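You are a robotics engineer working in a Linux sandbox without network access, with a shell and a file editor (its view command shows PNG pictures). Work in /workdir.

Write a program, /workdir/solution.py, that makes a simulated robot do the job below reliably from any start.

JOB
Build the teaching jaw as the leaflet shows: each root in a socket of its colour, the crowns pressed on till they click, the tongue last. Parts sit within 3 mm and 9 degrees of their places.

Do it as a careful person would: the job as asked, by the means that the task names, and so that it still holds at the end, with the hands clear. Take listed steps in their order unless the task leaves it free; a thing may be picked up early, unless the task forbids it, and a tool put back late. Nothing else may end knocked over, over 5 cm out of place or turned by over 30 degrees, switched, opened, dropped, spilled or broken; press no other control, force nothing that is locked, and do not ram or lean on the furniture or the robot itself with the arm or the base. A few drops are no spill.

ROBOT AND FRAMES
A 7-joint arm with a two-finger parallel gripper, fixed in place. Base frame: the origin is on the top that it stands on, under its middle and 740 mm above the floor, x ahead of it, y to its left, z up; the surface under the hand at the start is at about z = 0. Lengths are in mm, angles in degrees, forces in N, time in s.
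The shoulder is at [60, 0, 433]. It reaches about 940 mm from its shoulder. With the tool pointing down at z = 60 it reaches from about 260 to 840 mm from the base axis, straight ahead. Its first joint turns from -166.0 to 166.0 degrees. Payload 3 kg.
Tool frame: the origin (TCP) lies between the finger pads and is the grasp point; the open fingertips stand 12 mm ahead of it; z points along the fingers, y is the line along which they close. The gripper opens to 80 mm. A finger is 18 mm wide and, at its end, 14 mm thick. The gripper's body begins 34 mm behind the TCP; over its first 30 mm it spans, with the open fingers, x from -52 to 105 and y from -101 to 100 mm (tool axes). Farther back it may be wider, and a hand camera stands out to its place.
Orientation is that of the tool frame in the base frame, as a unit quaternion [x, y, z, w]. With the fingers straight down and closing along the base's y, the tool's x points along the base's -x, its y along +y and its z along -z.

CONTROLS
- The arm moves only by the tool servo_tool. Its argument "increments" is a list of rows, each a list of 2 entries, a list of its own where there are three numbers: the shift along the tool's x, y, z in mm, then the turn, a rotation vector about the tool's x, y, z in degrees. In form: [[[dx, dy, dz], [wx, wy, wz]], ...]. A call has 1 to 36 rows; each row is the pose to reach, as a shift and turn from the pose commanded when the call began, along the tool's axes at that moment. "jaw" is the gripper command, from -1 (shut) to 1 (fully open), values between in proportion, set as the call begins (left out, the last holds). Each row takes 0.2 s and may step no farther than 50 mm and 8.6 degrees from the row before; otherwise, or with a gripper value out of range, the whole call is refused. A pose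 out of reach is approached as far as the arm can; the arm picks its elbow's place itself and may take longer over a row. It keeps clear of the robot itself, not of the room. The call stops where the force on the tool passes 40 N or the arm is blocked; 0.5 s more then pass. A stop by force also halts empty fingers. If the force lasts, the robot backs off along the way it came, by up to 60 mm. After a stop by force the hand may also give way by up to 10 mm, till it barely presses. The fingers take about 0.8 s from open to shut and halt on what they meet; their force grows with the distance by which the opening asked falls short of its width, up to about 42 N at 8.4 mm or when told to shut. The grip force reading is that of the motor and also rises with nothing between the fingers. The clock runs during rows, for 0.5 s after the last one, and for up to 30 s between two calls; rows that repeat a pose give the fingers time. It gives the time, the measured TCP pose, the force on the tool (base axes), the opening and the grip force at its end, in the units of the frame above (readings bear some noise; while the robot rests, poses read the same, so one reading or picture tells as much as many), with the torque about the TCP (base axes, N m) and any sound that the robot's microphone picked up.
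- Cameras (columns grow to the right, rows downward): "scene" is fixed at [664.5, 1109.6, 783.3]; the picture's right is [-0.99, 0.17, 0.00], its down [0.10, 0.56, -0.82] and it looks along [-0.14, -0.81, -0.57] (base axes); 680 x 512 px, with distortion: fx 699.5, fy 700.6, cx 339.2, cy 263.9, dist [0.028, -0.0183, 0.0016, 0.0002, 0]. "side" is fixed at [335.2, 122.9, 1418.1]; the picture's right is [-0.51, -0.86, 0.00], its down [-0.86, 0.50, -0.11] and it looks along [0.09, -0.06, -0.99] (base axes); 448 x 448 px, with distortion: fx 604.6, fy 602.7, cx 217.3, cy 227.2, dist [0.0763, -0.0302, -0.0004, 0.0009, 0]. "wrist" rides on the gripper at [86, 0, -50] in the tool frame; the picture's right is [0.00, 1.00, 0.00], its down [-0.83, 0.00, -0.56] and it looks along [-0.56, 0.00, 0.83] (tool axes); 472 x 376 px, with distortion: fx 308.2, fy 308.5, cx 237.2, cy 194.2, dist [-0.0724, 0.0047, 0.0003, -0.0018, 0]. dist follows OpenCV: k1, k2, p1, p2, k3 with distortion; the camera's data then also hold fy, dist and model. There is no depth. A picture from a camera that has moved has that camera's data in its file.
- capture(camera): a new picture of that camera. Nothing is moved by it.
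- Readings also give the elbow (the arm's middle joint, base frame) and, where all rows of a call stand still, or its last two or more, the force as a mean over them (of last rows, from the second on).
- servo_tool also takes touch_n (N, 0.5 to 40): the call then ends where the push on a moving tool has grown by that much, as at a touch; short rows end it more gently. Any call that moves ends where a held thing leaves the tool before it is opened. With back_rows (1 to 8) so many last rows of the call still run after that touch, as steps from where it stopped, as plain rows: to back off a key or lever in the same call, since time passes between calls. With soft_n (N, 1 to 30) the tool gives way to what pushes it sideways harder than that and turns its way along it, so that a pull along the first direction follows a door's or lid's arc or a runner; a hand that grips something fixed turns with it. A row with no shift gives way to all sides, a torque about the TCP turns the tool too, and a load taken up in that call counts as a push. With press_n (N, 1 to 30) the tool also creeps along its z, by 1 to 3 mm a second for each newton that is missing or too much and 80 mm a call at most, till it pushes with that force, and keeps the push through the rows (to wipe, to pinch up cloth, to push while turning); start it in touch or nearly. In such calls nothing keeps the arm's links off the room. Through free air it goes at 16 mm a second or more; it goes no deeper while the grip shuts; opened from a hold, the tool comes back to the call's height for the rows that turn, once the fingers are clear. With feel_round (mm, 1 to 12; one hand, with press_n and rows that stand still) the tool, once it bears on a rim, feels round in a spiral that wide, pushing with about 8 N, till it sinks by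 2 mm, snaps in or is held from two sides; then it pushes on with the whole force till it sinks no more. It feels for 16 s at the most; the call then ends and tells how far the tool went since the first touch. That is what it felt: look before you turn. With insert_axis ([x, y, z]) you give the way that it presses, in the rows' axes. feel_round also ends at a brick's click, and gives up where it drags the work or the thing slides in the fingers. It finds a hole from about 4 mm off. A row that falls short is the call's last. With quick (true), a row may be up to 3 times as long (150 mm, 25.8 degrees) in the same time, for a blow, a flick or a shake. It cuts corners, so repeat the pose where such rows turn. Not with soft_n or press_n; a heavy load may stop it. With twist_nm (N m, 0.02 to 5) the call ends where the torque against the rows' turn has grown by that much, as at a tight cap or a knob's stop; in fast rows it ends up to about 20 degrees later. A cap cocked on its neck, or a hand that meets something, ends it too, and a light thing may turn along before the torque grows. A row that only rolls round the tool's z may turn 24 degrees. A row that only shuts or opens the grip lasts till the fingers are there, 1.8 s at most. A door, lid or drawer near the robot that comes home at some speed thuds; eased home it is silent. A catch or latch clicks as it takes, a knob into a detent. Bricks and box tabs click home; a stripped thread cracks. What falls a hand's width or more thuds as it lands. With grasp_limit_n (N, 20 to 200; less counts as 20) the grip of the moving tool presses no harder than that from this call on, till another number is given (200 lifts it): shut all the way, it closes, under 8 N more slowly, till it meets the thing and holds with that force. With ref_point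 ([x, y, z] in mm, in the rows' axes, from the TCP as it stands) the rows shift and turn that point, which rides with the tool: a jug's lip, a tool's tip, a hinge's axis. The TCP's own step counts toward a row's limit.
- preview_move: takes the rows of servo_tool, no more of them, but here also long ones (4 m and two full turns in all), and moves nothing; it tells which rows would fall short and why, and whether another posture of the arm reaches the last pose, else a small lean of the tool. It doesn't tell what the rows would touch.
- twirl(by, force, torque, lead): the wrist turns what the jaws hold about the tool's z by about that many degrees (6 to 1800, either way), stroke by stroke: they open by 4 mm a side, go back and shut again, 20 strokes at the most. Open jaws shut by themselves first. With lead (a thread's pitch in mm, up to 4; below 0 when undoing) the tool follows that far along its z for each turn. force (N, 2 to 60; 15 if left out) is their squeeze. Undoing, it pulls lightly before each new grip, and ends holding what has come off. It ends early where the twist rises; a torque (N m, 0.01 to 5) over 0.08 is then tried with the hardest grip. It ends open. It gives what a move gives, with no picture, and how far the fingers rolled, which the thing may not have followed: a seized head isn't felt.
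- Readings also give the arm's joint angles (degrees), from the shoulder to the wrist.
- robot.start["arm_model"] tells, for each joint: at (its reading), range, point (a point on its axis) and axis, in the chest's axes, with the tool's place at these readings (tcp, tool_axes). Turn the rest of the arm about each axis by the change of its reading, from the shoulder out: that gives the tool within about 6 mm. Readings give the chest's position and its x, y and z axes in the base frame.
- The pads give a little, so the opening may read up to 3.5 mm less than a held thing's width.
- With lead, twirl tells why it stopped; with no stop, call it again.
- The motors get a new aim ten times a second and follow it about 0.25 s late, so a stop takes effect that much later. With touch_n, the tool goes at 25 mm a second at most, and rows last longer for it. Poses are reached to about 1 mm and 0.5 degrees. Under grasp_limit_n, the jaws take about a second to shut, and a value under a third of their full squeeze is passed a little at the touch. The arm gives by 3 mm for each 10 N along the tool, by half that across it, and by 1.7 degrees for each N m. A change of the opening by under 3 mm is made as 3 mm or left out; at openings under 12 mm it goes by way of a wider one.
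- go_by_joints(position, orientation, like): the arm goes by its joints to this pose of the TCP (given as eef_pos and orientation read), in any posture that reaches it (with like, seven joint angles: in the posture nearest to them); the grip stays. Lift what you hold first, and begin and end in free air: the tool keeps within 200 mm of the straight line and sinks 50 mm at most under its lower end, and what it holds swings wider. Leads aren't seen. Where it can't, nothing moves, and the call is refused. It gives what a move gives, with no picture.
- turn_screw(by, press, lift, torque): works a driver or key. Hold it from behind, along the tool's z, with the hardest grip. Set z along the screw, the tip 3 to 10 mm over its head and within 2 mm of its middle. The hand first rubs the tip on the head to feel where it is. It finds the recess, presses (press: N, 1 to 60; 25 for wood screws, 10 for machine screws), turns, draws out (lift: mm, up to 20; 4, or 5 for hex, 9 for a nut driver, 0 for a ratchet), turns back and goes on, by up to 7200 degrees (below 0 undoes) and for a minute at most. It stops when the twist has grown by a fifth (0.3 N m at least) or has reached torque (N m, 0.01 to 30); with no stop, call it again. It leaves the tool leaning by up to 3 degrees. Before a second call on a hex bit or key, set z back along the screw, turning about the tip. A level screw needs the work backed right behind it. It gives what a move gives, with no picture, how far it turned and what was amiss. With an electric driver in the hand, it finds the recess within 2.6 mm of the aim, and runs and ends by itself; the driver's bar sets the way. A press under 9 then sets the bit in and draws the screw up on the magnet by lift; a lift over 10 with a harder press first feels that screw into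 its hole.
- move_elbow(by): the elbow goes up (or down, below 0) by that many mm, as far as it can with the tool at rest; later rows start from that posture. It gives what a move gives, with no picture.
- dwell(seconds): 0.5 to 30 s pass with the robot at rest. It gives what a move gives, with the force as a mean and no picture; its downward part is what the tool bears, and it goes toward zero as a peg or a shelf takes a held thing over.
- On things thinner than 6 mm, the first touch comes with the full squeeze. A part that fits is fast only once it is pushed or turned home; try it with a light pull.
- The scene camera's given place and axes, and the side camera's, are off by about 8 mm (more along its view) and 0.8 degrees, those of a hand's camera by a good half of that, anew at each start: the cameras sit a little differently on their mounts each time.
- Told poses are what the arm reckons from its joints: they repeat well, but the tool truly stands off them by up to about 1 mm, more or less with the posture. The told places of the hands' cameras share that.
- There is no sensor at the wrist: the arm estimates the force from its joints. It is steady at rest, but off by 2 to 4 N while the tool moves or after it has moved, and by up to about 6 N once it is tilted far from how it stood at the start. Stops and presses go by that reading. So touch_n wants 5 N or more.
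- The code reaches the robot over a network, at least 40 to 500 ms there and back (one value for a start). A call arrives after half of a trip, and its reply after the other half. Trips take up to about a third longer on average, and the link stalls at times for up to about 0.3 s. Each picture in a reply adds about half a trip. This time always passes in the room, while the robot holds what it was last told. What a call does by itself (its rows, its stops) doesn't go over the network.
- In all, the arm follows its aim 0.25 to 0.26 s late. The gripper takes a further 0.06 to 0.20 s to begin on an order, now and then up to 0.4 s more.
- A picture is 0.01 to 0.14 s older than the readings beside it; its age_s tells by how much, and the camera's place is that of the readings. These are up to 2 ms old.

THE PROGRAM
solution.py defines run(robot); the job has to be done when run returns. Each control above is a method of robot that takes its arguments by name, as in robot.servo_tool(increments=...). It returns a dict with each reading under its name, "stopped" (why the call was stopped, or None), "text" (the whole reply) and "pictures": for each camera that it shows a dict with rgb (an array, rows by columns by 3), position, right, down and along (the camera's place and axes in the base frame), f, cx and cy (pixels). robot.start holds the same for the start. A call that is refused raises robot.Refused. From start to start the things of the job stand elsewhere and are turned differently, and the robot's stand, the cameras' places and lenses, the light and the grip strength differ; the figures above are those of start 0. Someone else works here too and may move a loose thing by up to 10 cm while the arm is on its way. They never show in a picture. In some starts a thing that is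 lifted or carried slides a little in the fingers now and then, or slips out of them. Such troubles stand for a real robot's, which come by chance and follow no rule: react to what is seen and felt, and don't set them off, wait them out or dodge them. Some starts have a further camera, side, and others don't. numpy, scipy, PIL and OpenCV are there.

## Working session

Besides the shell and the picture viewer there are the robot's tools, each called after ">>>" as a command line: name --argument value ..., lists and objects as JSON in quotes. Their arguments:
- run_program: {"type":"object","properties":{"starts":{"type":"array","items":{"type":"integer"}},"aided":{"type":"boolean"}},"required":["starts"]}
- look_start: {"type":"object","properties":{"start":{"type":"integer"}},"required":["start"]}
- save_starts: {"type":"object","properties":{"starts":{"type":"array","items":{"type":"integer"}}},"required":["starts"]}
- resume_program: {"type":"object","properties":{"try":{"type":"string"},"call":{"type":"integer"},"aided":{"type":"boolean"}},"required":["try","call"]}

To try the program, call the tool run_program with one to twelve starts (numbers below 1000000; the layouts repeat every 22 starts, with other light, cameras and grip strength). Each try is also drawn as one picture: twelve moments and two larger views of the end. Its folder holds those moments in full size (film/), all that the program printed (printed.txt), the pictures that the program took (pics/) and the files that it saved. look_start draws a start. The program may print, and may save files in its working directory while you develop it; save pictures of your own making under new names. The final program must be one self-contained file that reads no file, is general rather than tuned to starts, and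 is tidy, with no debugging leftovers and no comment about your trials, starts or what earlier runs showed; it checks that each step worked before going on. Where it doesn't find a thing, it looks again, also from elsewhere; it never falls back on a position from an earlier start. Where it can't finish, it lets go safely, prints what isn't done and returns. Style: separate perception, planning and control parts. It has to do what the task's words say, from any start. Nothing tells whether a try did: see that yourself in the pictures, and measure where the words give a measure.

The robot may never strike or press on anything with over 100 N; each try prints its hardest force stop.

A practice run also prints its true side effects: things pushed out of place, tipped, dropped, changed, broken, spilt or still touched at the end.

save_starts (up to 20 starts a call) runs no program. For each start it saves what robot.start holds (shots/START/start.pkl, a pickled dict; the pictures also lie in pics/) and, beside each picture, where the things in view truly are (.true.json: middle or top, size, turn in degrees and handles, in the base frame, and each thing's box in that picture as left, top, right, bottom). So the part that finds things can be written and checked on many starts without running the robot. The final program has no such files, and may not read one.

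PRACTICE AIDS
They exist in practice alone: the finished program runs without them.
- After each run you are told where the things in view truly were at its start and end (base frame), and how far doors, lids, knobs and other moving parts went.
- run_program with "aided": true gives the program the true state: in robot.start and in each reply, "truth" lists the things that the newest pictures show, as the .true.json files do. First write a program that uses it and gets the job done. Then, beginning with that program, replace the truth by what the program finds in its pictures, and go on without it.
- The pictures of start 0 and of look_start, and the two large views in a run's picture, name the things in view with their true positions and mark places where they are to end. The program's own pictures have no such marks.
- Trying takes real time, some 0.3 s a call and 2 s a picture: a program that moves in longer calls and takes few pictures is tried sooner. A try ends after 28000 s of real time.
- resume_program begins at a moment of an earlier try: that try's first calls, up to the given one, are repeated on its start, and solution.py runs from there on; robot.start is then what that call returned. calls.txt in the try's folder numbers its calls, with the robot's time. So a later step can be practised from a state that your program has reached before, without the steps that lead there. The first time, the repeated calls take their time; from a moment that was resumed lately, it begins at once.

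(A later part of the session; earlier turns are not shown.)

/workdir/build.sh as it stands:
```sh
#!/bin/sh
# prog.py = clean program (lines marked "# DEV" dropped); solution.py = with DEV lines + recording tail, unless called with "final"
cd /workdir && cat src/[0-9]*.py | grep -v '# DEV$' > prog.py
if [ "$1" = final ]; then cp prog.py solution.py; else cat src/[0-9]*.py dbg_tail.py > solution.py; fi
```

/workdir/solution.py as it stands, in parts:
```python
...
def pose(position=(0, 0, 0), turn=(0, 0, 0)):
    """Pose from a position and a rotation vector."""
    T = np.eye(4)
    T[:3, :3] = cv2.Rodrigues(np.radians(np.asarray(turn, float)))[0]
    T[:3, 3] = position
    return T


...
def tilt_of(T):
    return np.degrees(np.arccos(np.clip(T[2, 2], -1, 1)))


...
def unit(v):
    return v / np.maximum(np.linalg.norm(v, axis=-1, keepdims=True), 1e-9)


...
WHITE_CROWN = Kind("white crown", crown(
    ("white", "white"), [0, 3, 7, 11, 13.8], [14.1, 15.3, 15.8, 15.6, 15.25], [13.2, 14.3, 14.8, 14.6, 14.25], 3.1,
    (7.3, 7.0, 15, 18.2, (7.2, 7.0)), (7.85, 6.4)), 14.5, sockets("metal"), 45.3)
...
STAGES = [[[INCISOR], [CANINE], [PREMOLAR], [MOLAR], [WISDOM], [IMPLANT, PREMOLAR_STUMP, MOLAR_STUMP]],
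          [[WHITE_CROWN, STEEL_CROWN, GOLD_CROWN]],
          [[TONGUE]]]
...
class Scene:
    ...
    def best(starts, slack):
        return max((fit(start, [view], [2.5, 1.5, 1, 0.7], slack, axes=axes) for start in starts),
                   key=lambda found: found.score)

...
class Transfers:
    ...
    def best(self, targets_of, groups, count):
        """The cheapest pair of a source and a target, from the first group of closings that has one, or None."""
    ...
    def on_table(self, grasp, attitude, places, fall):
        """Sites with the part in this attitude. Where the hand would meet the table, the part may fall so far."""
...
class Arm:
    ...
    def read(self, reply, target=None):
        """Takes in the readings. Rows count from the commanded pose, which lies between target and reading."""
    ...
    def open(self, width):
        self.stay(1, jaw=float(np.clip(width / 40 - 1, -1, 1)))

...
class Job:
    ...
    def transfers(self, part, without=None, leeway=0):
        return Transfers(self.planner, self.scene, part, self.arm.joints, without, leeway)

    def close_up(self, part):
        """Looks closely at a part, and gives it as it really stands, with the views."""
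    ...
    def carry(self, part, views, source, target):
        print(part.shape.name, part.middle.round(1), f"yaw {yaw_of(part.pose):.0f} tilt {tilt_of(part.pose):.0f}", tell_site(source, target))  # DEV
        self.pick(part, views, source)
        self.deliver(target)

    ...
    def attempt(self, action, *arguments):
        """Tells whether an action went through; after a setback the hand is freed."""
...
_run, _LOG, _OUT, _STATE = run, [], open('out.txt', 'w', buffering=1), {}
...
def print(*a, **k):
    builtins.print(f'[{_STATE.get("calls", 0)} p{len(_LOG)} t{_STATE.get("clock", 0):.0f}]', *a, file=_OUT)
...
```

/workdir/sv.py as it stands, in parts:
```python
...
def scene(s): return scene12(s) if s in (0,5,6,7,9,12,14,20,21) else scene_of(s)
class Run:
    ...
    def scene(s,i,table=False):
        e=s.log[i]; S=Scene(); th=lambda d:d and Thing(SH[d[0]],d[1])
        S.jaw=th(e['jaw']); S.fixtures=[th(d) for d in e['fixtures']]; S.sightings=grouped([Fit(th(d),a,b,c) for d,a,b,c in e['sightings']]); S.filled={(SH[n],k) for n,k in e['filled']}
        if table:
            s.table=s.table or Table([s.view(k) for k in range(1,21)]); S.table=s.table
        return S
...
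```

```bash
cd /workdir && sed -n 260,510p src/50_job.py; cat x_flip.py; cat dbg_tail.py
```

```text
        self.leave()
        arm.open(40)

    def pick(self, part, views, source):
        arm, scene, grasp, name = self.arm, self.scene, source.grasp, part.shape.name
        self.planner.failed.append(source.tool)
        if not self.travel(source.hover, source.posture):
            raise Setback(f"the arm finds no way to the {name}")
        view, others = arm.look(), around(part.middle, scene.things_but(part))
        still = fit(part, [view], [1.5, 1], (1, 1, 1, 1, 1, 2), others)
        again = fit(part, views + [view], [1, 1, 0.8], UPRIGHT if tilt_of(part.pose) < 1 else FREE, others)
        print("   hover", f"{still.support:.2f} {still.paint:.2f} {still.count}", np.round(difference(still.thing.pose, part.pose), 1), np.round(difference(again.thing.pose, part.pose), 1), f"{again.support:.2f} {again.paint:.2f}")  # DEV
        if still.count > 30 and still.support * still.paint < 0.3 * again.support * again.paint:
            self.last_seen = part.middle
            raise Setback(f"the {name} has been moved")
        arm.open_exactly(grasp.width + grasp.play)
        if not self.enter(source, again.thing.pose @ grasp.pose):
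            raise Setback(f"the hand met something on its way down to the {name}")
        if not arm.grip(grasp.width, min(grasp.width, 2 * part.shape.half[:2].min()) * 0.75 - 2):
            print("   grip", arm.gap, round(grasp.width, 1))  # DEV
            self.last_seen = part.middle
            raise Setback(f"the fingers didn't close on the {name}")
        print("   grip", arm.gap, round(grasp.width, 1))  # DEV
        self.planner.failed.pop()
        scene.forget(part)
        self.held = Thing(part.shape, inverse(grasp.pose))
        self.as_taken = self.held.pose
        self.leave()

    # ---- putting it where it belongs

    def line_up(self, target, doubt, jaw_sure):
        """Hovers over the target and gives the tool pose that puts the part there, or None if the plan is outdated."""
        arm, scene, rest = self.arm, self.scene, target.rest
        if not self.travel(target.hover, target.posture):
            self.planner.failed.append(target.tool)
            return None
        view = arm.look()
        part = held_in(view, Thing(self.held.shape, arm.pose @ self.as_taken), doubt)
        self.held.pose = inverse(arm.pose) @ part.pose
        if target.seat is not None:
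            jaw = scene.sight_jaw(view, part)
            if jaw is None and not jaw_sure:
                self.find_jaw()
                return None
            if jaw is not None:
                rest = jaw @ inverse(scene.jaw.pose) @ rest
        tool = rest @ inverse(self.held.pose)
        return tool if np.less(difference(tool, target.tool), (5, 5)).all() else None

    def lay(self, target, tool):
        """Lowers the part, feeling round if it catches on a rim; tells whether it is down."""
        arm, kind = self.arm, self.held.shape

        def short():
            print("   short", round(arm.pose[2, 3] - tool[2, 3], 1), (arm.pose - tool)[:2, 3].round(1), arm.force, arm.clicked, (arm.stopped or "")[:40])  # DEV
            return arm.pose[2, 3] - tool[2, 3]

        arm.clicked, drop, allowed = False, 0, 6
        if kind.rooted and target.seat is not None:
            drop = target.rest[2, 3] - ROOT_FOOT
            allowed = max(12 - drop, 3)
            self.enter(target, shifted(tool, UP))
        elif self.enter(target, shifted(tool, 4 * UP)):
            arm.feel(shifted(tool, -1.5 * UP), 6)
        self.check_hold()
        if target.seat is not None and drop < 1 and allowed < short() < 27:
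            arm.press(12, feel_round=4)
            self.check_hold()
        return arm.clicked or short() < allowed

    def push_home(self):
        """Presses the held tongue or crown onto its peg; tells whether that is done."""
        arm = self.arm
        if self.held.shape is TONGUE:
            arm.press(22)
            return True
        if not arm.clicked:
            arm.tighten()
        return arm.press_till_click()

    def press_from_above(self, crown):
        """Presses on a crown with the tips of the shut fingers; tells whether it clicked."""
        arm, hover = self.arm, self.arm.pose
        touch = shifted(hover, crown.middle + crown.shape.half[2] * UP - place(hover, (0, 0, FINGERTIP)))
        self.way_out = [hover, hover]
        arm.shut()
        arm.move(shifted(touch, 12 * UP), 50)
        arm.feel(touch, 10)
        clicked = arm.press_till_click()
        print("   THUMB", clicked, (arm.pose - touch)[:3, 3].round(1))  # DEV
        self.leave()
        arm.open(40)
        return clicked

    def release(self, target):
        """Presses home what needs it, lets go, and makes sure that a seated part sits right."""
        arm, scene, kind = self.arm, self.scene, self.held.shape
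        pressed = target.seat is None or kind.rooted or self.push_home()
        self.check_hold()
        arm.open(arm.gap + target.grasp.play)
        self.held = None
        self.leave()
        if target.seat is None:
            part = Thing(kind, target.rest)
            scene.expect(stood(part, []) if tilt_of(part.pose) < 40 else part)
            return
        scene.filled.add((kind, target.seat))
        self.unclicked.discard(kind)
        if not pressed and not self.press_from_above(Thing(kind, scene.seat(kind, target.seat))):
            self.unclicked.add(kind)
        self.doubtful |= not scene.seating(kind, target.seat, [arm.look()])[1] or kind in self.unclicked

    def deliver(self, target):
        """Takes the held part to the target. After a failure it plans anew, and in the end only puts the part down."""
        kind, to_seat, jams, jaw_sure = self.held.shape, target.seat is not None, 0, False
        for attempt in range(12):
            jaw = self.scene.jaw
            tool = self.line_up(target, jams > 0, jaw_sure)
            jaw_sure = self.scene.jaw is not jaw and difference(self.scene.jaw.pose, jaw.pose)[0] < 2.5
            if tool is not None:
                if self.lay(target, tool):
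                    return self.release(target)
                print("JAM", kind.name)  # DEV
                self.leave()
                self.planner.failed.append(target.tool)
                jams += 1
                if kind.keyed and jams == 2 and target.seat is not None:
                    self.held.pose, self.as_taken = np.array([self.held.pose, self.as_taken]) @ flat(0, 0, 0, 180)
            grasp = Grasp(inverse(self.held.pose), self.arm.gap + 1, target.grasp.play)
            target = self.transfers(self.in_hand).onward(grasp, to_seat and jams < 4 and attempt < 8)
            if target is None:
                break
            print("   replanned", tell_site(target))  # DEV
        raise Setback(f"there is no way to put the {kind.name} down")

    def carry(self, part, views, source, target):
        print(part.shape.name, part.middle.round(1), f"yaw {yaw_of(part.pose):.0f} tilt {tilt_of(part.pose):.0f}", tell_site(source, target))  # DEV
        self.pick(part, views, source)
        self.deliver(target)

    def let_go(self):
        """Frees the hand: what it holds is lowered till it is borne."""
        arm = self.arm
        if self.held is not None:
            part, self.held = self.in_hand, None
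            self.way_out = self.way_out or [arm.pose, arm.pose]
            arm.feel(shifted(arm.pose, -place(part.pose, part.shape.corners)[:, 2].min() * UP))
            self.last_seen = part.middle * (1, 1, 0)
        arm.open(max(arm.gap + GRIP_PLAY, 20))
        self.leave()

    # ---- the steps

    def review(self):
        """Looks at the jaw from all round. A part that isn't home is put in again; an empty seat is open again."""
        scene, self.doubtful = self.scene, False
        views = self.find_jaw()
        for kind in KINDS[::-1]:
            for seat in range(len(kind.seats)):
                if (kind, seat) not in scene.filled or (CROWN_OF.get(kind), 0) in scene.filled:
                    continue
                part, home = scene.seating(kind, seat, views)
                if home and kind not in self.unclicked:
                    continue
                print("NOT HOME", kind.name, seat)  # DEV
                scene.filled.remove((kind, seat))
                self.last_seen = scene.seat(kind, seat)[:3, 3]
                if part is not None and (plan := self.transfers(part).plan()):
                    self.carry(part, views, *plan)

    def move_on(self, part):
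        """Takes a part to its seat, or else to where it can be taken better. A lying one rolls, and drags badly."""
        scene = self.scene
        part, views = self.close_up(part)
        hemmed_in = any(thing.shape in BYSTANDERS and depth(part.middle, thing) < 120 for thing in scene.fixtures)
        leeways = (0, 4, 8, 14) if hemmed_in else (0,)
        for leeway in leeways:
            transfers = self.transfers(part, leeway=leeway)
            print("   leeway", leeway) if leeway else None  # DEV
            if plan := transfers.plan():
                return self.carry(part, views, *plan)
            worth_dragging = scene.failures(part) < 2 and (tilt_of(part.pose) < 10 or leeway == leeways[-1])
            if worth_dragging and (plan := transfers.dragging()):
                return self.drag(part, *plan)
        self.make_room(part)

    def fit_one(self, kinds):
        """Moves one part of these kinds: tumbled ones first, and last those that have made trouble."""
        scene, lost, self.last_seen = self.scene, self.last_seen, None
        if lost is not None:
            self.look_about(lost, kinds)
        self.search(kinds, lost)
        if parts := [part for part in scene.parts if part.shape in kinds]:
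            part = min(parts, key=lambda part: (scene.failures(part), tilt_of(part.pose) < 10,
                                                np.linalg.norm(part.middle - self.arm.pose[:3, 3])))
            if not self.attempt(self.move_on, part):
                scene.suspects.append(part)

    def attempt(self, action, *arguments):
        """Tells whether an action went through; after a setback the hand is freed."""
        try:
            action(*arguments)
            return True
        except (Setback, self.arm.robot.Refused) as setback:
            print("SETBACK", setback)  # DEV
            self.let_go()
            return False

    def work(self, step):
        """Does one of the leaflet's steps, with tries to spare."""
        for _ in range(4 + sum(3 * len(self.scene.open_seats(kind)) for kind in step)):
            if kinds := [kind for kind in step if kind in self.scene.wanted]:
                self.attempt(self.fit_one, kinds)
                if self.doubtful:
                    self.attempt(self.review)

    def stage(self):
        """The first stage that isn't finished, or None."""
        return next((stage for stage in STAGES if set(sum(stage, [])) & set(self.scene.wanted)), None)

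    def build(self):
        """Goes through the stages. One that is left unfinished is taken up again with a new look over the table."""
        setbacks, surveyed = 0, False
        while (stage := self.stage()) is not None and setbacks < 4:
            if not surveyed:
                self.attempt(self.survey)
            if self.scene.table is not None:
                for step in stage:
                    self.work(step)
                self.attempt(self.review)
            surveyed = self.stage() not in STAGES[:STAGES.index(stage) + 1]
            setbacks += not surveyed


def run(robot):
    job = Job(robot)
    try:
        job.build()
    finally:
        job.let_go()
        for kind in job.scene.wanted:
            print(f"Not done: {len(job.scene.open_seats(kind))} x {kind.name} not fitted.")
        for kind in job.unclicked:
            print(f"Not done: the {kind.name} didn't click.")

STAGES[0][:] = [STAGES[0][-1]]
STAGES.pop()
_work = Job.work
def _spoil(job, kind, down):
    part = next(p for p in job.scene.parts if p.shape is kind)
    part, views = job.close_up(part)
    print('SPOIL', kind.name, down, round(tilt_of(part.pose)))
    T = job.transfers(part); T.upside_down = True
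    if down: T.lying = lambda grasp: T.on_table(grasp, pose(turn=(180, 0, 0)), 0, 8)
    plan = T.best(T.lying, 3, 60)
    if plan: job.carry(part, views, *plan)
def _new_work(self, step):
    if WHITE_CROWN in step and not _STATE.get('spoilt'):
        _STATE['spoilt'] = 1
        for kind in step:
            for down in (0, 1):
                self.attempt(_spoil, self, kind, down)
        print('SPOILT')
    _work(self, step)
Job.work = _new_work


# ---- development only
import pickle, time, traceback, builtins
_run, _LOG, _OUT, _STATE = run, [], open('out.txt', 'w', buffering=1), {}
np.set_printoptions(suppress=True, precision=2, linewidth=200)
def print(*a, **k):
    builtins.print(f'[{_STATE.get("calls", 0)} p{len(_LOG)} t{_STATE.get("clock", 0):.0f}]', *a, file=_OUT)
class _Spy:
    def __init__(s, r): s._r = r; s.start = r.start; s.Refused = r.Refused; s.last = r.start; s.f = open('calls2.txt', 'w', buffering=1)
    def __getattr__(s, n):
        f = getattr(s._r, n)
        def g(**k):
            _STATE['calls'] = _STATE.get('calls', 0) + 1
            try: o = f(**k)
            except s.Refused as e:
                s.f.write(f'{_STATE["calls"]} {n} REFUSED {np.round(k.get("position", 0))} {np.round(k.get("like", 0))} {str(e)[:60]}\n'); raise
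            if n == 'capture':
                p = dict(o['pictures'][k['camera']]); p['rgb'] = cv2.imencode('.png', p['rgb'])[1]
                job = _STATE.get('job'); sc = job.scene
                dump = lambda t: t and (t.shape.name, t.pose)
                _LOG.append(dict(call=n, name=k['camera'], pic=p, truth=o.get('truth'), eef_pos=s.last['eef_pos'], orientation=s.last['orientation'], gap=s.last['finger_gap'], joints=s.last['joint angles'], clock=s.last['clock'],
                                 number=_STATE['calls'], jaw=dump(sc.jaw), fixtures=[dump(t) for t in sc.fixtures], sightings=[(dump(x.thing), x.support, x.paint, x.count) for r in sc.sightings for x in r.values()],
                                 filled=[(a.name, b) for a, b in sc.filled], held=dump(job.held), correction=job.arm.cameras['wrist'].correction, cast=job.arm.cameras['wrist'].cast))
            elif n != 'preview_move':
                s.last = o; _STATE['clock'] = o['clock']
                if o['clock'] > 3300 and not _STATE.get('aborted'): _STATE['aborted'] = 1; raise KeyError('DEV ABORT')
                kk = {a: b for a, b in k.items() if a not in ('increments', 'like', 'orientation', 'position')}
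                s.f.write(f'{_STATE["calls"]} {n} {np.round(k["increments"][-1], 1).tolist() if "increments" in k else np.round(k.get("position", 0), 1)} {kk} -> t{o["clock"]} {o["eef_pos"]} F{o["ft_force"]} gap{o["finger_gap"]} gf{o["grasp_force"]} {(o["stopped"] or "-")[:75]} {o.get("heard")} q{o["joint angles"]}\n')
            else: s.f.write(f'{_STATE["calls"]} preview {o.get("would fall short")}\n')
            return o
        return g
_init = Job.__init__
def _job_init(self, robot): _STATE['job'] = self; _init(self, robot)
Job.__init__ = _job_init
def run(robot):
    try: _run(_Spy(robot))
    except Exception: print(traceback.format_exc()); builtins.print(traceback.format_exc()[-300:])
    finally:
        pickle.dump(dict(log=_LOG, start={k: v for k, v in robot.start.items()}), open('log.pkl', 'wb')); builtins.print('cpu', round(time.process_time()), 'filled', len(_STATE['job'].scene.filled), [(w, open('out.txt').read().count(w)) for w in ('SETBACK', 'JAM', 'NOT HOME', 'THUMB', 'survey')])
def tell_site(a, b=None):
    b = b or a; g = a.grasp; y = g.pose[:3, 1]
    return (f'lean{g.lean:.0f} askew{abs(wrap(np.degrees(np.arctan2(y[1], y[0])), 90)):.0f} roll{np.degrees(np.arcsin(y[2])):.0f} w{g.width:.1f}+{g.play} tcp{g.pose[:3, 3].round()} tools {180 - tilt_of(a.tool):.0f}->{180 - tilt_of(b.tool):.0f} cost{b.cost:.1f} '
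            + ('SLANT ' if np.abs(a.hover - a.entry)[:2, 3].max() > 1 else '') + (f'seat{b.seat} z{b.rest[2, 3]:.0f}' if b.seat is not None else f'TABLE {b.rest[:2, 3].round()} tilt{tilt_of(b.rest):.0f}'))

Scene.loose = lambda self, kind: [part for part in self.parts if part.shape is kind]
```

```bash
cd /workdir && cat > x_flip.py <<'EOF'

STAGES[0][:] = [STAGES[0][-1]]
STAGES.pop()
_work = Job.work
def _spoil(job, kind):
    part = next(p for p in job.scene.parts if p.shape is kind)
    part, views = job.close_up(part)
    print('SPOIL', kind.name, round(tilt_of(part.pose)))
    T = job.transfers(part)
    def lying(grasp):
        sites = []
        for tilt in (90, -90):
            attitude = pose(turn=tilt * unit(grasp.pose[:3, 1] * (1, 1, 0)))
            sites += T.on_table(grasp, attitude @ pose(-kind.middle), T.open_places, 6)
        return sites
    T.upside_down = True; T.lying = lying
    plan = T.best(lying, 3, 60)
    if plan: job.carry(part, views, *plan)
def _new_work(self, step):
    if WHITE_CROWN in step and not _STATE.get('spoilt'):
        _STATE['spoilt'] = 1
        for kind in step:
            self.attempt(_spoil, self, kind)
        print('SPOILT')
    _work(self, step)
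Job.work = _new_work
EOF
./build.sh; cat x_flip.py >> solution.py; python -c "import ast;ast.parse(open('solution.py').read())"
```

```text
(no output)
```

>>> run_program --starts '[52]' --aided true

```text
start 52: the program ran to its end; ended at 834 s after 442 calls; force stops 0; side effects: none; picture: runs/021_start52/film.png
truly, at the start (base frame, mm): teaching jaw middle [418.0, 140.0, 22.0], turned -134.0 degrees; model incisor middle [184.0, 33.0, 29.0], turned -135.0 degrees; model incisor middle [231.0, 296.0, 25.0], turned 175.0 degrees; model canine middle [610.0, 173.0, 27.0], turned -91.0 degrees; model premolar middle [359.0, 353.0, 25.0], turned -46.0 degrees; model premolar middle [381.0, -63.0, 25.0], turned -129.0 degrees; model molar stump middle [482.0, 425.0, 20.0], turned -83.0 degrees; model molar middle [294.0, -78.0, 28.0], turned -45.0 degrees; model wisdom tooth middle [290.0, 367.0, 23.0], turned -124.0 degrees; model incisor middle [281.0, 235.0, 25.0], turned 146.0 degrees; model incisor middle [223.0, 229.0, 25.0], turned 76.0 degrees; model canine middle [322.0, -211.0, 27.0], turned 117.0 degrees; model premolar middle [758.0, 305.0, 25.0], turned -77.0 degrees; model premolar stump middle [278.0, -159.0, 20.0], turned -12.0 degrees; model molar middle [658.0, 311.0, 24.0], turned -50.0 degrees; model implant middle [393.0, 385.0, 20.0], turned 75.0 degrees
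truly, at the end (base frame, mm): teaching jaw middle [418.0, 140.0, 22.0], turned -134.0 degrees; model incisor middle [184.0, 33.0, 29.0], turned -135.0 degrees; model incisor middle [231.0, 296.0, 25.0], turned 175.0 degrees; model canine middle [610.0, 173.0, 27.0], turned -91.0 degrees; model premolar middle [359.0, 353.0, 25.0], turned -46.0 degrees; model premolar middle [381.0, -63.0, 25.0], turned -129.0 degrees; model molar stump middle [467.0, 202.0, 38.0], turned 152.0 degrees; model molar middle [294.0, -78.0, 28.0], turned -45.0 degrees; model wisdom tooth middle [290.0, 367.0, 23.0], turned -124.0 degrees; model incisor middle [281.0, 235.0, 25.0], turned 146.0 degrees; model incisor middle [223.0, 229.0, 25.0], turned 76.0 degrees; model canine middle [322.0, -211.0, 27.0], turned 117.0 degrees; model premolar middle [758.0, 305.0, 25.0], turned -77.0 degrees; model premolar stump middle [345.0, 114.0, 38.0], turned 114.0 degrees; model molar middle [658.0, 311.0, 24.0], turned -50.0 degrees; model implant middle [376.0, 59.0, 38.0], turned 124.0 degrees
cpu 251 filled 6 [('SETBACK', 1), ('JAM', 0), ('NOT HOME', 0), ('THUMB', 0), ('survey', 1)]
```

```bash
cd /workdir && grep -v -E "hold|unmoved|short|jaw " runs/021_start52/out.txt | cut -c1-220 | head -70
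```

```text
[54 p27 t74] survey [] ['leaflet', 'tray', 'tray', 'glove box', 'jar'] 0.44
[62 p30 t116]    close 0.48 0.83 n307 =0.35
[62 p30 t116] implant [392.  385.   19.3] yaw 75 tilt 0 lean0 askew0 roll0 w15.4+9 tcp[ 0. -0. 41.] tools 0->0 cost1.6 seat0 z18
[64 p31 t136]    hover 0.53 0.96 91 [1.  0.4] [0.  0.6] 0.45 0.86
[68 p31 t145]    grip 15.2 15.4
[78 p33 t159]    seating implant 0 0.57 0.81 n78 proud -0.6 [2.1 0.1 0.3]
[85 p36 t169]    close 0.65 0.54 n311 =0.31
[85 p36 t169] premolar stump [ 277.4 -158.4   19.3] yaw -11 tilt 0 lean0 askew0 roll0 w11.3+9 tcp[-0.  0. 41.] tools 0->0 cost3.2 seat0 z18
[87 p37 t174]    hover 0.66 0.77 88 [0.4 0.2] [0.2 0.1] 0.64 0.59
[91 p37 t182]    grip 10.8 11.3
[101 p39 t196]    seating premolar stump 0 0.79 0.87 n70 proud -0.5 [ 0.3 -0.2  0.3]
[109 p42 t206]    close 0.66 0.75 n420 =0.45
[109 p42 t206] molar stump [480.3 425.4  19.3] yaw 97 tilt 0 lean0 askew0 roll0 w19.7+9 tcp[ 0. -0. 41.] tools 0->0 cost1.3 seat0 z18
[111 p43 t214]    hover 0.72 0.84 120 [0.4 0.6] [0.1 0.1] 0.65 0.77
[115 p43 t222]    grip 19.2 19.7
[125 p45 t237]    seating molar stump 0 0.74 0.82 n96 proud 0.6 [ 1.  -0.4 -0.7]
[137 p51 t251]    seating molar stump 0 0.62 0.69 n446 proud 0.3 [-0.6  0.9 -0.3]
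[137 p51 t251]    seating premolar stump 0 0.55 0.50 n271 proud 1.1 [ 1.2 -0.1  1.2]
[137 p51 t251]    seating implant 0 0.34 0.60 n286 proud 0.8 [ 0.7 -0.   0.5]
[145 p54 t269]    close 0.71 0.72 n350 =0.46
[145 p54 t269] SPOIL white crown 0
[145 p54 t269] white crown [711.2 224.4   9. ] yaw -120 tilt 0 lean25 askew15 roll0 w31.3+9 tcp[-11.  -3.  18.] tools 25->65 cost18.5 TABLE [ 394. -294.] tilt90
[147 p55 t277]    hover 0.70 0.62 138 [0.8 0.4] [0.3 0.3] 0.70 0.70
[151 p55 t285]    grip 29.2 31.3
[157 p56 t302]    replanned lean25 askew7 roll-0 w30.2+9 tcp[-11.  -2.  18.] tools 25->25 cost1.6 TABLE [ 400. -300.] tilt0
[176 p60 t338]    close 0.58 0.76 n155 =0.35
[176 p60 t338] SPOIL steel crown 0
[176 p60 t338] steel crown [623.8 403.4   9.9] yaw -34 tilt 0 lean30 askew0 roll0 w23.6+9 tcp[-11.  -0.  18.] tools 30->60 cost13.7 TABLE [455. 466.] tilt90
[178 p61 t348]    hover 0.57 0.68 62 [0.6 0.6] [0.2 0.9] 0.54 0.74
[182 p61 t356]    grip 22.8 23.6
[187 p62 t364]    loose 0.07 [-0.2  0.1  2.6] [ 0.1  0.9 -0. ]
[200 p65 t386]    close 0.69 0.77 n401 =0.49
[200 p65 t386] SPOIL gold crown 0
[200 p65 t386] gold crown [681.5 420.5   8.9] yaw 138 tilt 0 lean30 askew0 roll0 w28.5+9 tcp[11.  0. 18.] tools 30->60 cost9.0 TABLE [329. 467.] tilt90
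[203 p66 t398]    hover 0.68 0.76 162 [0.6 0.6] [0.1 0.3] 0.66 0.77
[207 p66 t406]    grip 28.4 28.5
[218 p67 t425] SPOILT
[226 p70 t435] SETBACK the gold crown isn't where it was
[235 p74 t454]    about [325. 475.  16.] [1, 1, 1]
[242 p77 t480]    close 0.57 1.32 n712 =0.71
[242 p77 t480] gold crown [311.  496.3   9.1] yaw 115 tilt 176 lean120 askew0 roll0 w30.2+9 tcp[-0.  7. -6.] tools 57->30 cost12.2 TABLE [582. 370.] tilt90
[245 p78 t495]    hover 0.67 0.82 207 [1.1 0.8] [0.2 0.6] 0.55 0.69
[251 p78 t505]    grip 30.4 30.2
[269 p82 t536]    close 0.55 0.61 n517 =0.31
[269 p82 t536] gold crown [575.5 364.   14.8] yaw -50 tilt 92 lean65 askew0 roll0 w30.3+9 tcp[ 0. 11. 10.] tools 27->50 cost8.4 TABLE [325. 475.] tilt15
[271 p83 t546]    hover 0.62 0.60 120 [0.8 0.5] [0.3 1.3] 0.53 0.60
[275 p83 t554]    grip 30.8 30.3
[294 p87 t582]    close 0.48 1.41 n322 =0.60
[294 p87 t582] steel crown [444.1 484.7   8.9] yaw 119 tilt 151 lean105 askew0 roll0 w23.6+9 tcp[7. 0. 2.] tools 47->15 cost7.8 TABLE [559. 396.] tilt90
[297 p88 t598]    hover 0.37 0.71 109 [0.6 0.5] [0.1 0.9] 0.42 0.71
[301 p88 t606]    grip 22.8 23.6
[318 p92 t635]    close 0.46 0.96 n216 =0.37
[318 p92 t635] steel crown [551.5 389.2  10.4] yaw -140 tilt 97 lean80 askew0 roll0 w23.6+9 tcp[ 7. -0. 10.] tools 17->50 cost10.2 TABLE [400. 425.] tilt30
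[320 p93 t643]    hover 0.44 0.87 36 [0.5 0.1] [0.2 2. ] 0.43 0.81
[327 p93 t653]    grip 23.2 23.6
[344 p97 t680]    close 0.59 0.75 n175 =0.36
[344 p97 t680] steel crown [401.2 426.3   9.9] yaw -122 tilt 0 lean0 askew0 roll0 w23.6+9 tcp[ 0. -0. 14.] tools 0->0 cost1.7 seat0 z45
[347 p98 t687]    hover 0.64 0.93 55 [0.2 0.1] [0.1 0.6] 0.57 0.79
[352 p98 t696]    grip 23.2 23.6
[366 p100 t714]    seating steel crown 0 0.60 0.78 n69 proud 1.1 [-0.6 -0.5 -0.1]
[374 p103 t725]    close 0.69 0.68 n332 =0.42
[374 p103 t725] white crown [ 400.5 -301.3    9. ] yaw -0 tilt 0 lean0 askew0 roll0 w31.5+9 tcp[ 0. -0. 14.] tools 0->0 cost1.8 seat0 z45
[377 p104 t734]    hover 0.74 0.74 133 [0.4 0.1] [0.  0.1] 0.68 0.70
[381 p104 t742]    grip 30.8 31.5
[398 p106 t768]    seating white crown 0 0.72 0.66 n165 proud 0.6 [ 0.8  0.2 -0.3]
[405 p109 t780]    close 0.68 0.80 n387 =0.50
[405 p109 t780] gold crown [325.  472.4   8.9] yaw -61 tilt 0 lean0 askew0 roll0 w30.3+9 tcp[ 0. -0. 14.] tools 0->0 cost1.5 seat0 z45
[408 p110 t787]    hover 0.72 0.83 152 [0.1 0.5] [0.  0.3] 0.67 0.81
[413 p110 t796]    grip 30.8 30.3
[429 p112 t816]    seating gold crown 0 0.70 0.52 n178 proud 1.1 [ 1.7  0.  -1.2]
```

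View /workdir/runs/021_start52/film.png

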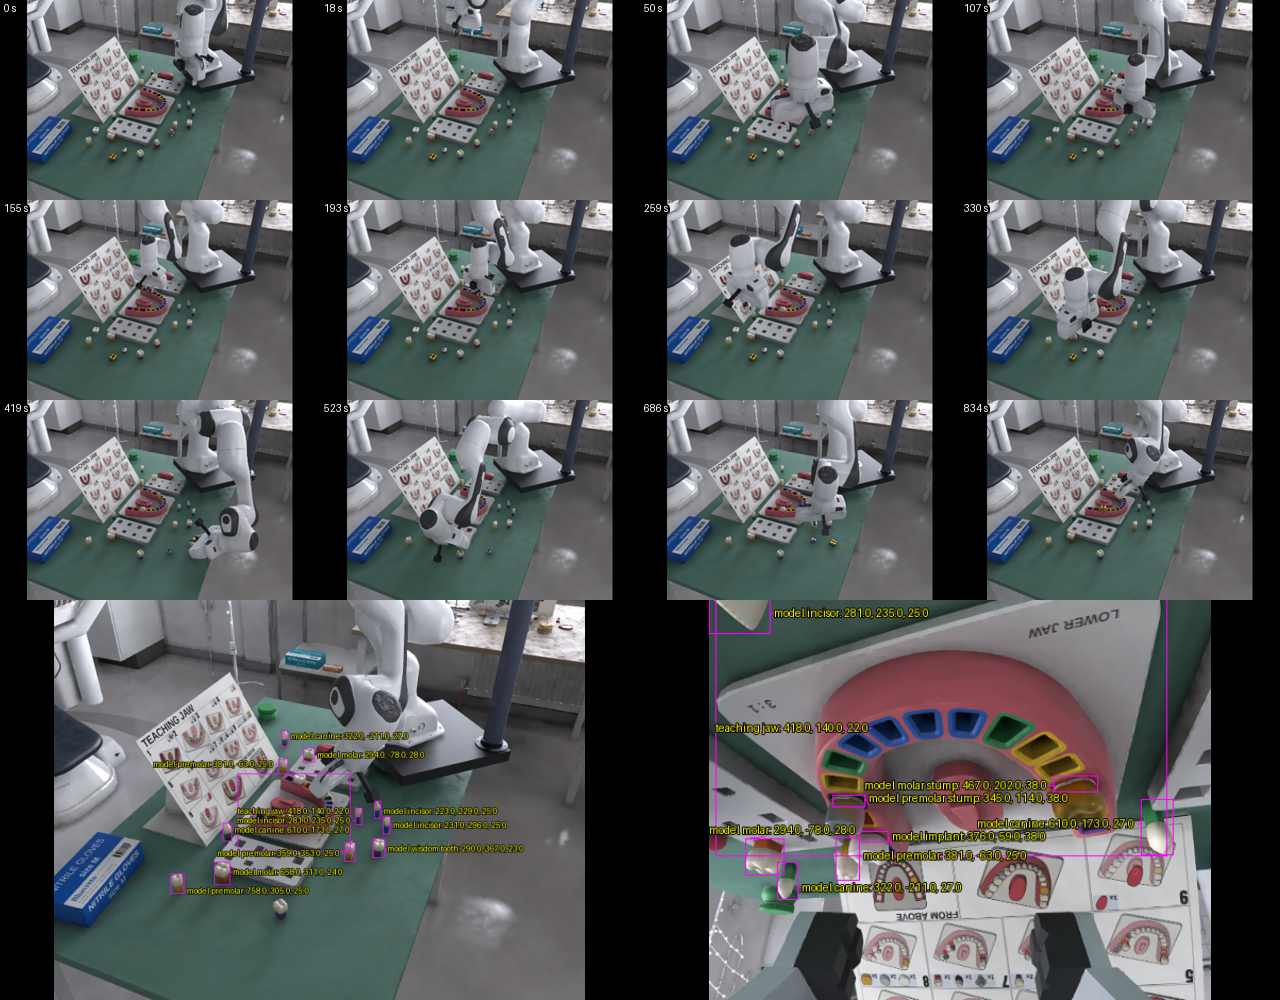

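```bash
cd /workdir && ./build.sh && python -c "import ast;ast.parse(open('solution.py').read())" && rm -rf bak/src_022 && cp -r src bak/src_022; df -h /workdir | tail -1; du -sh runs
```

```text
/dev/vda        252G  9.0G   73G  12% /
7.4G	runs
```

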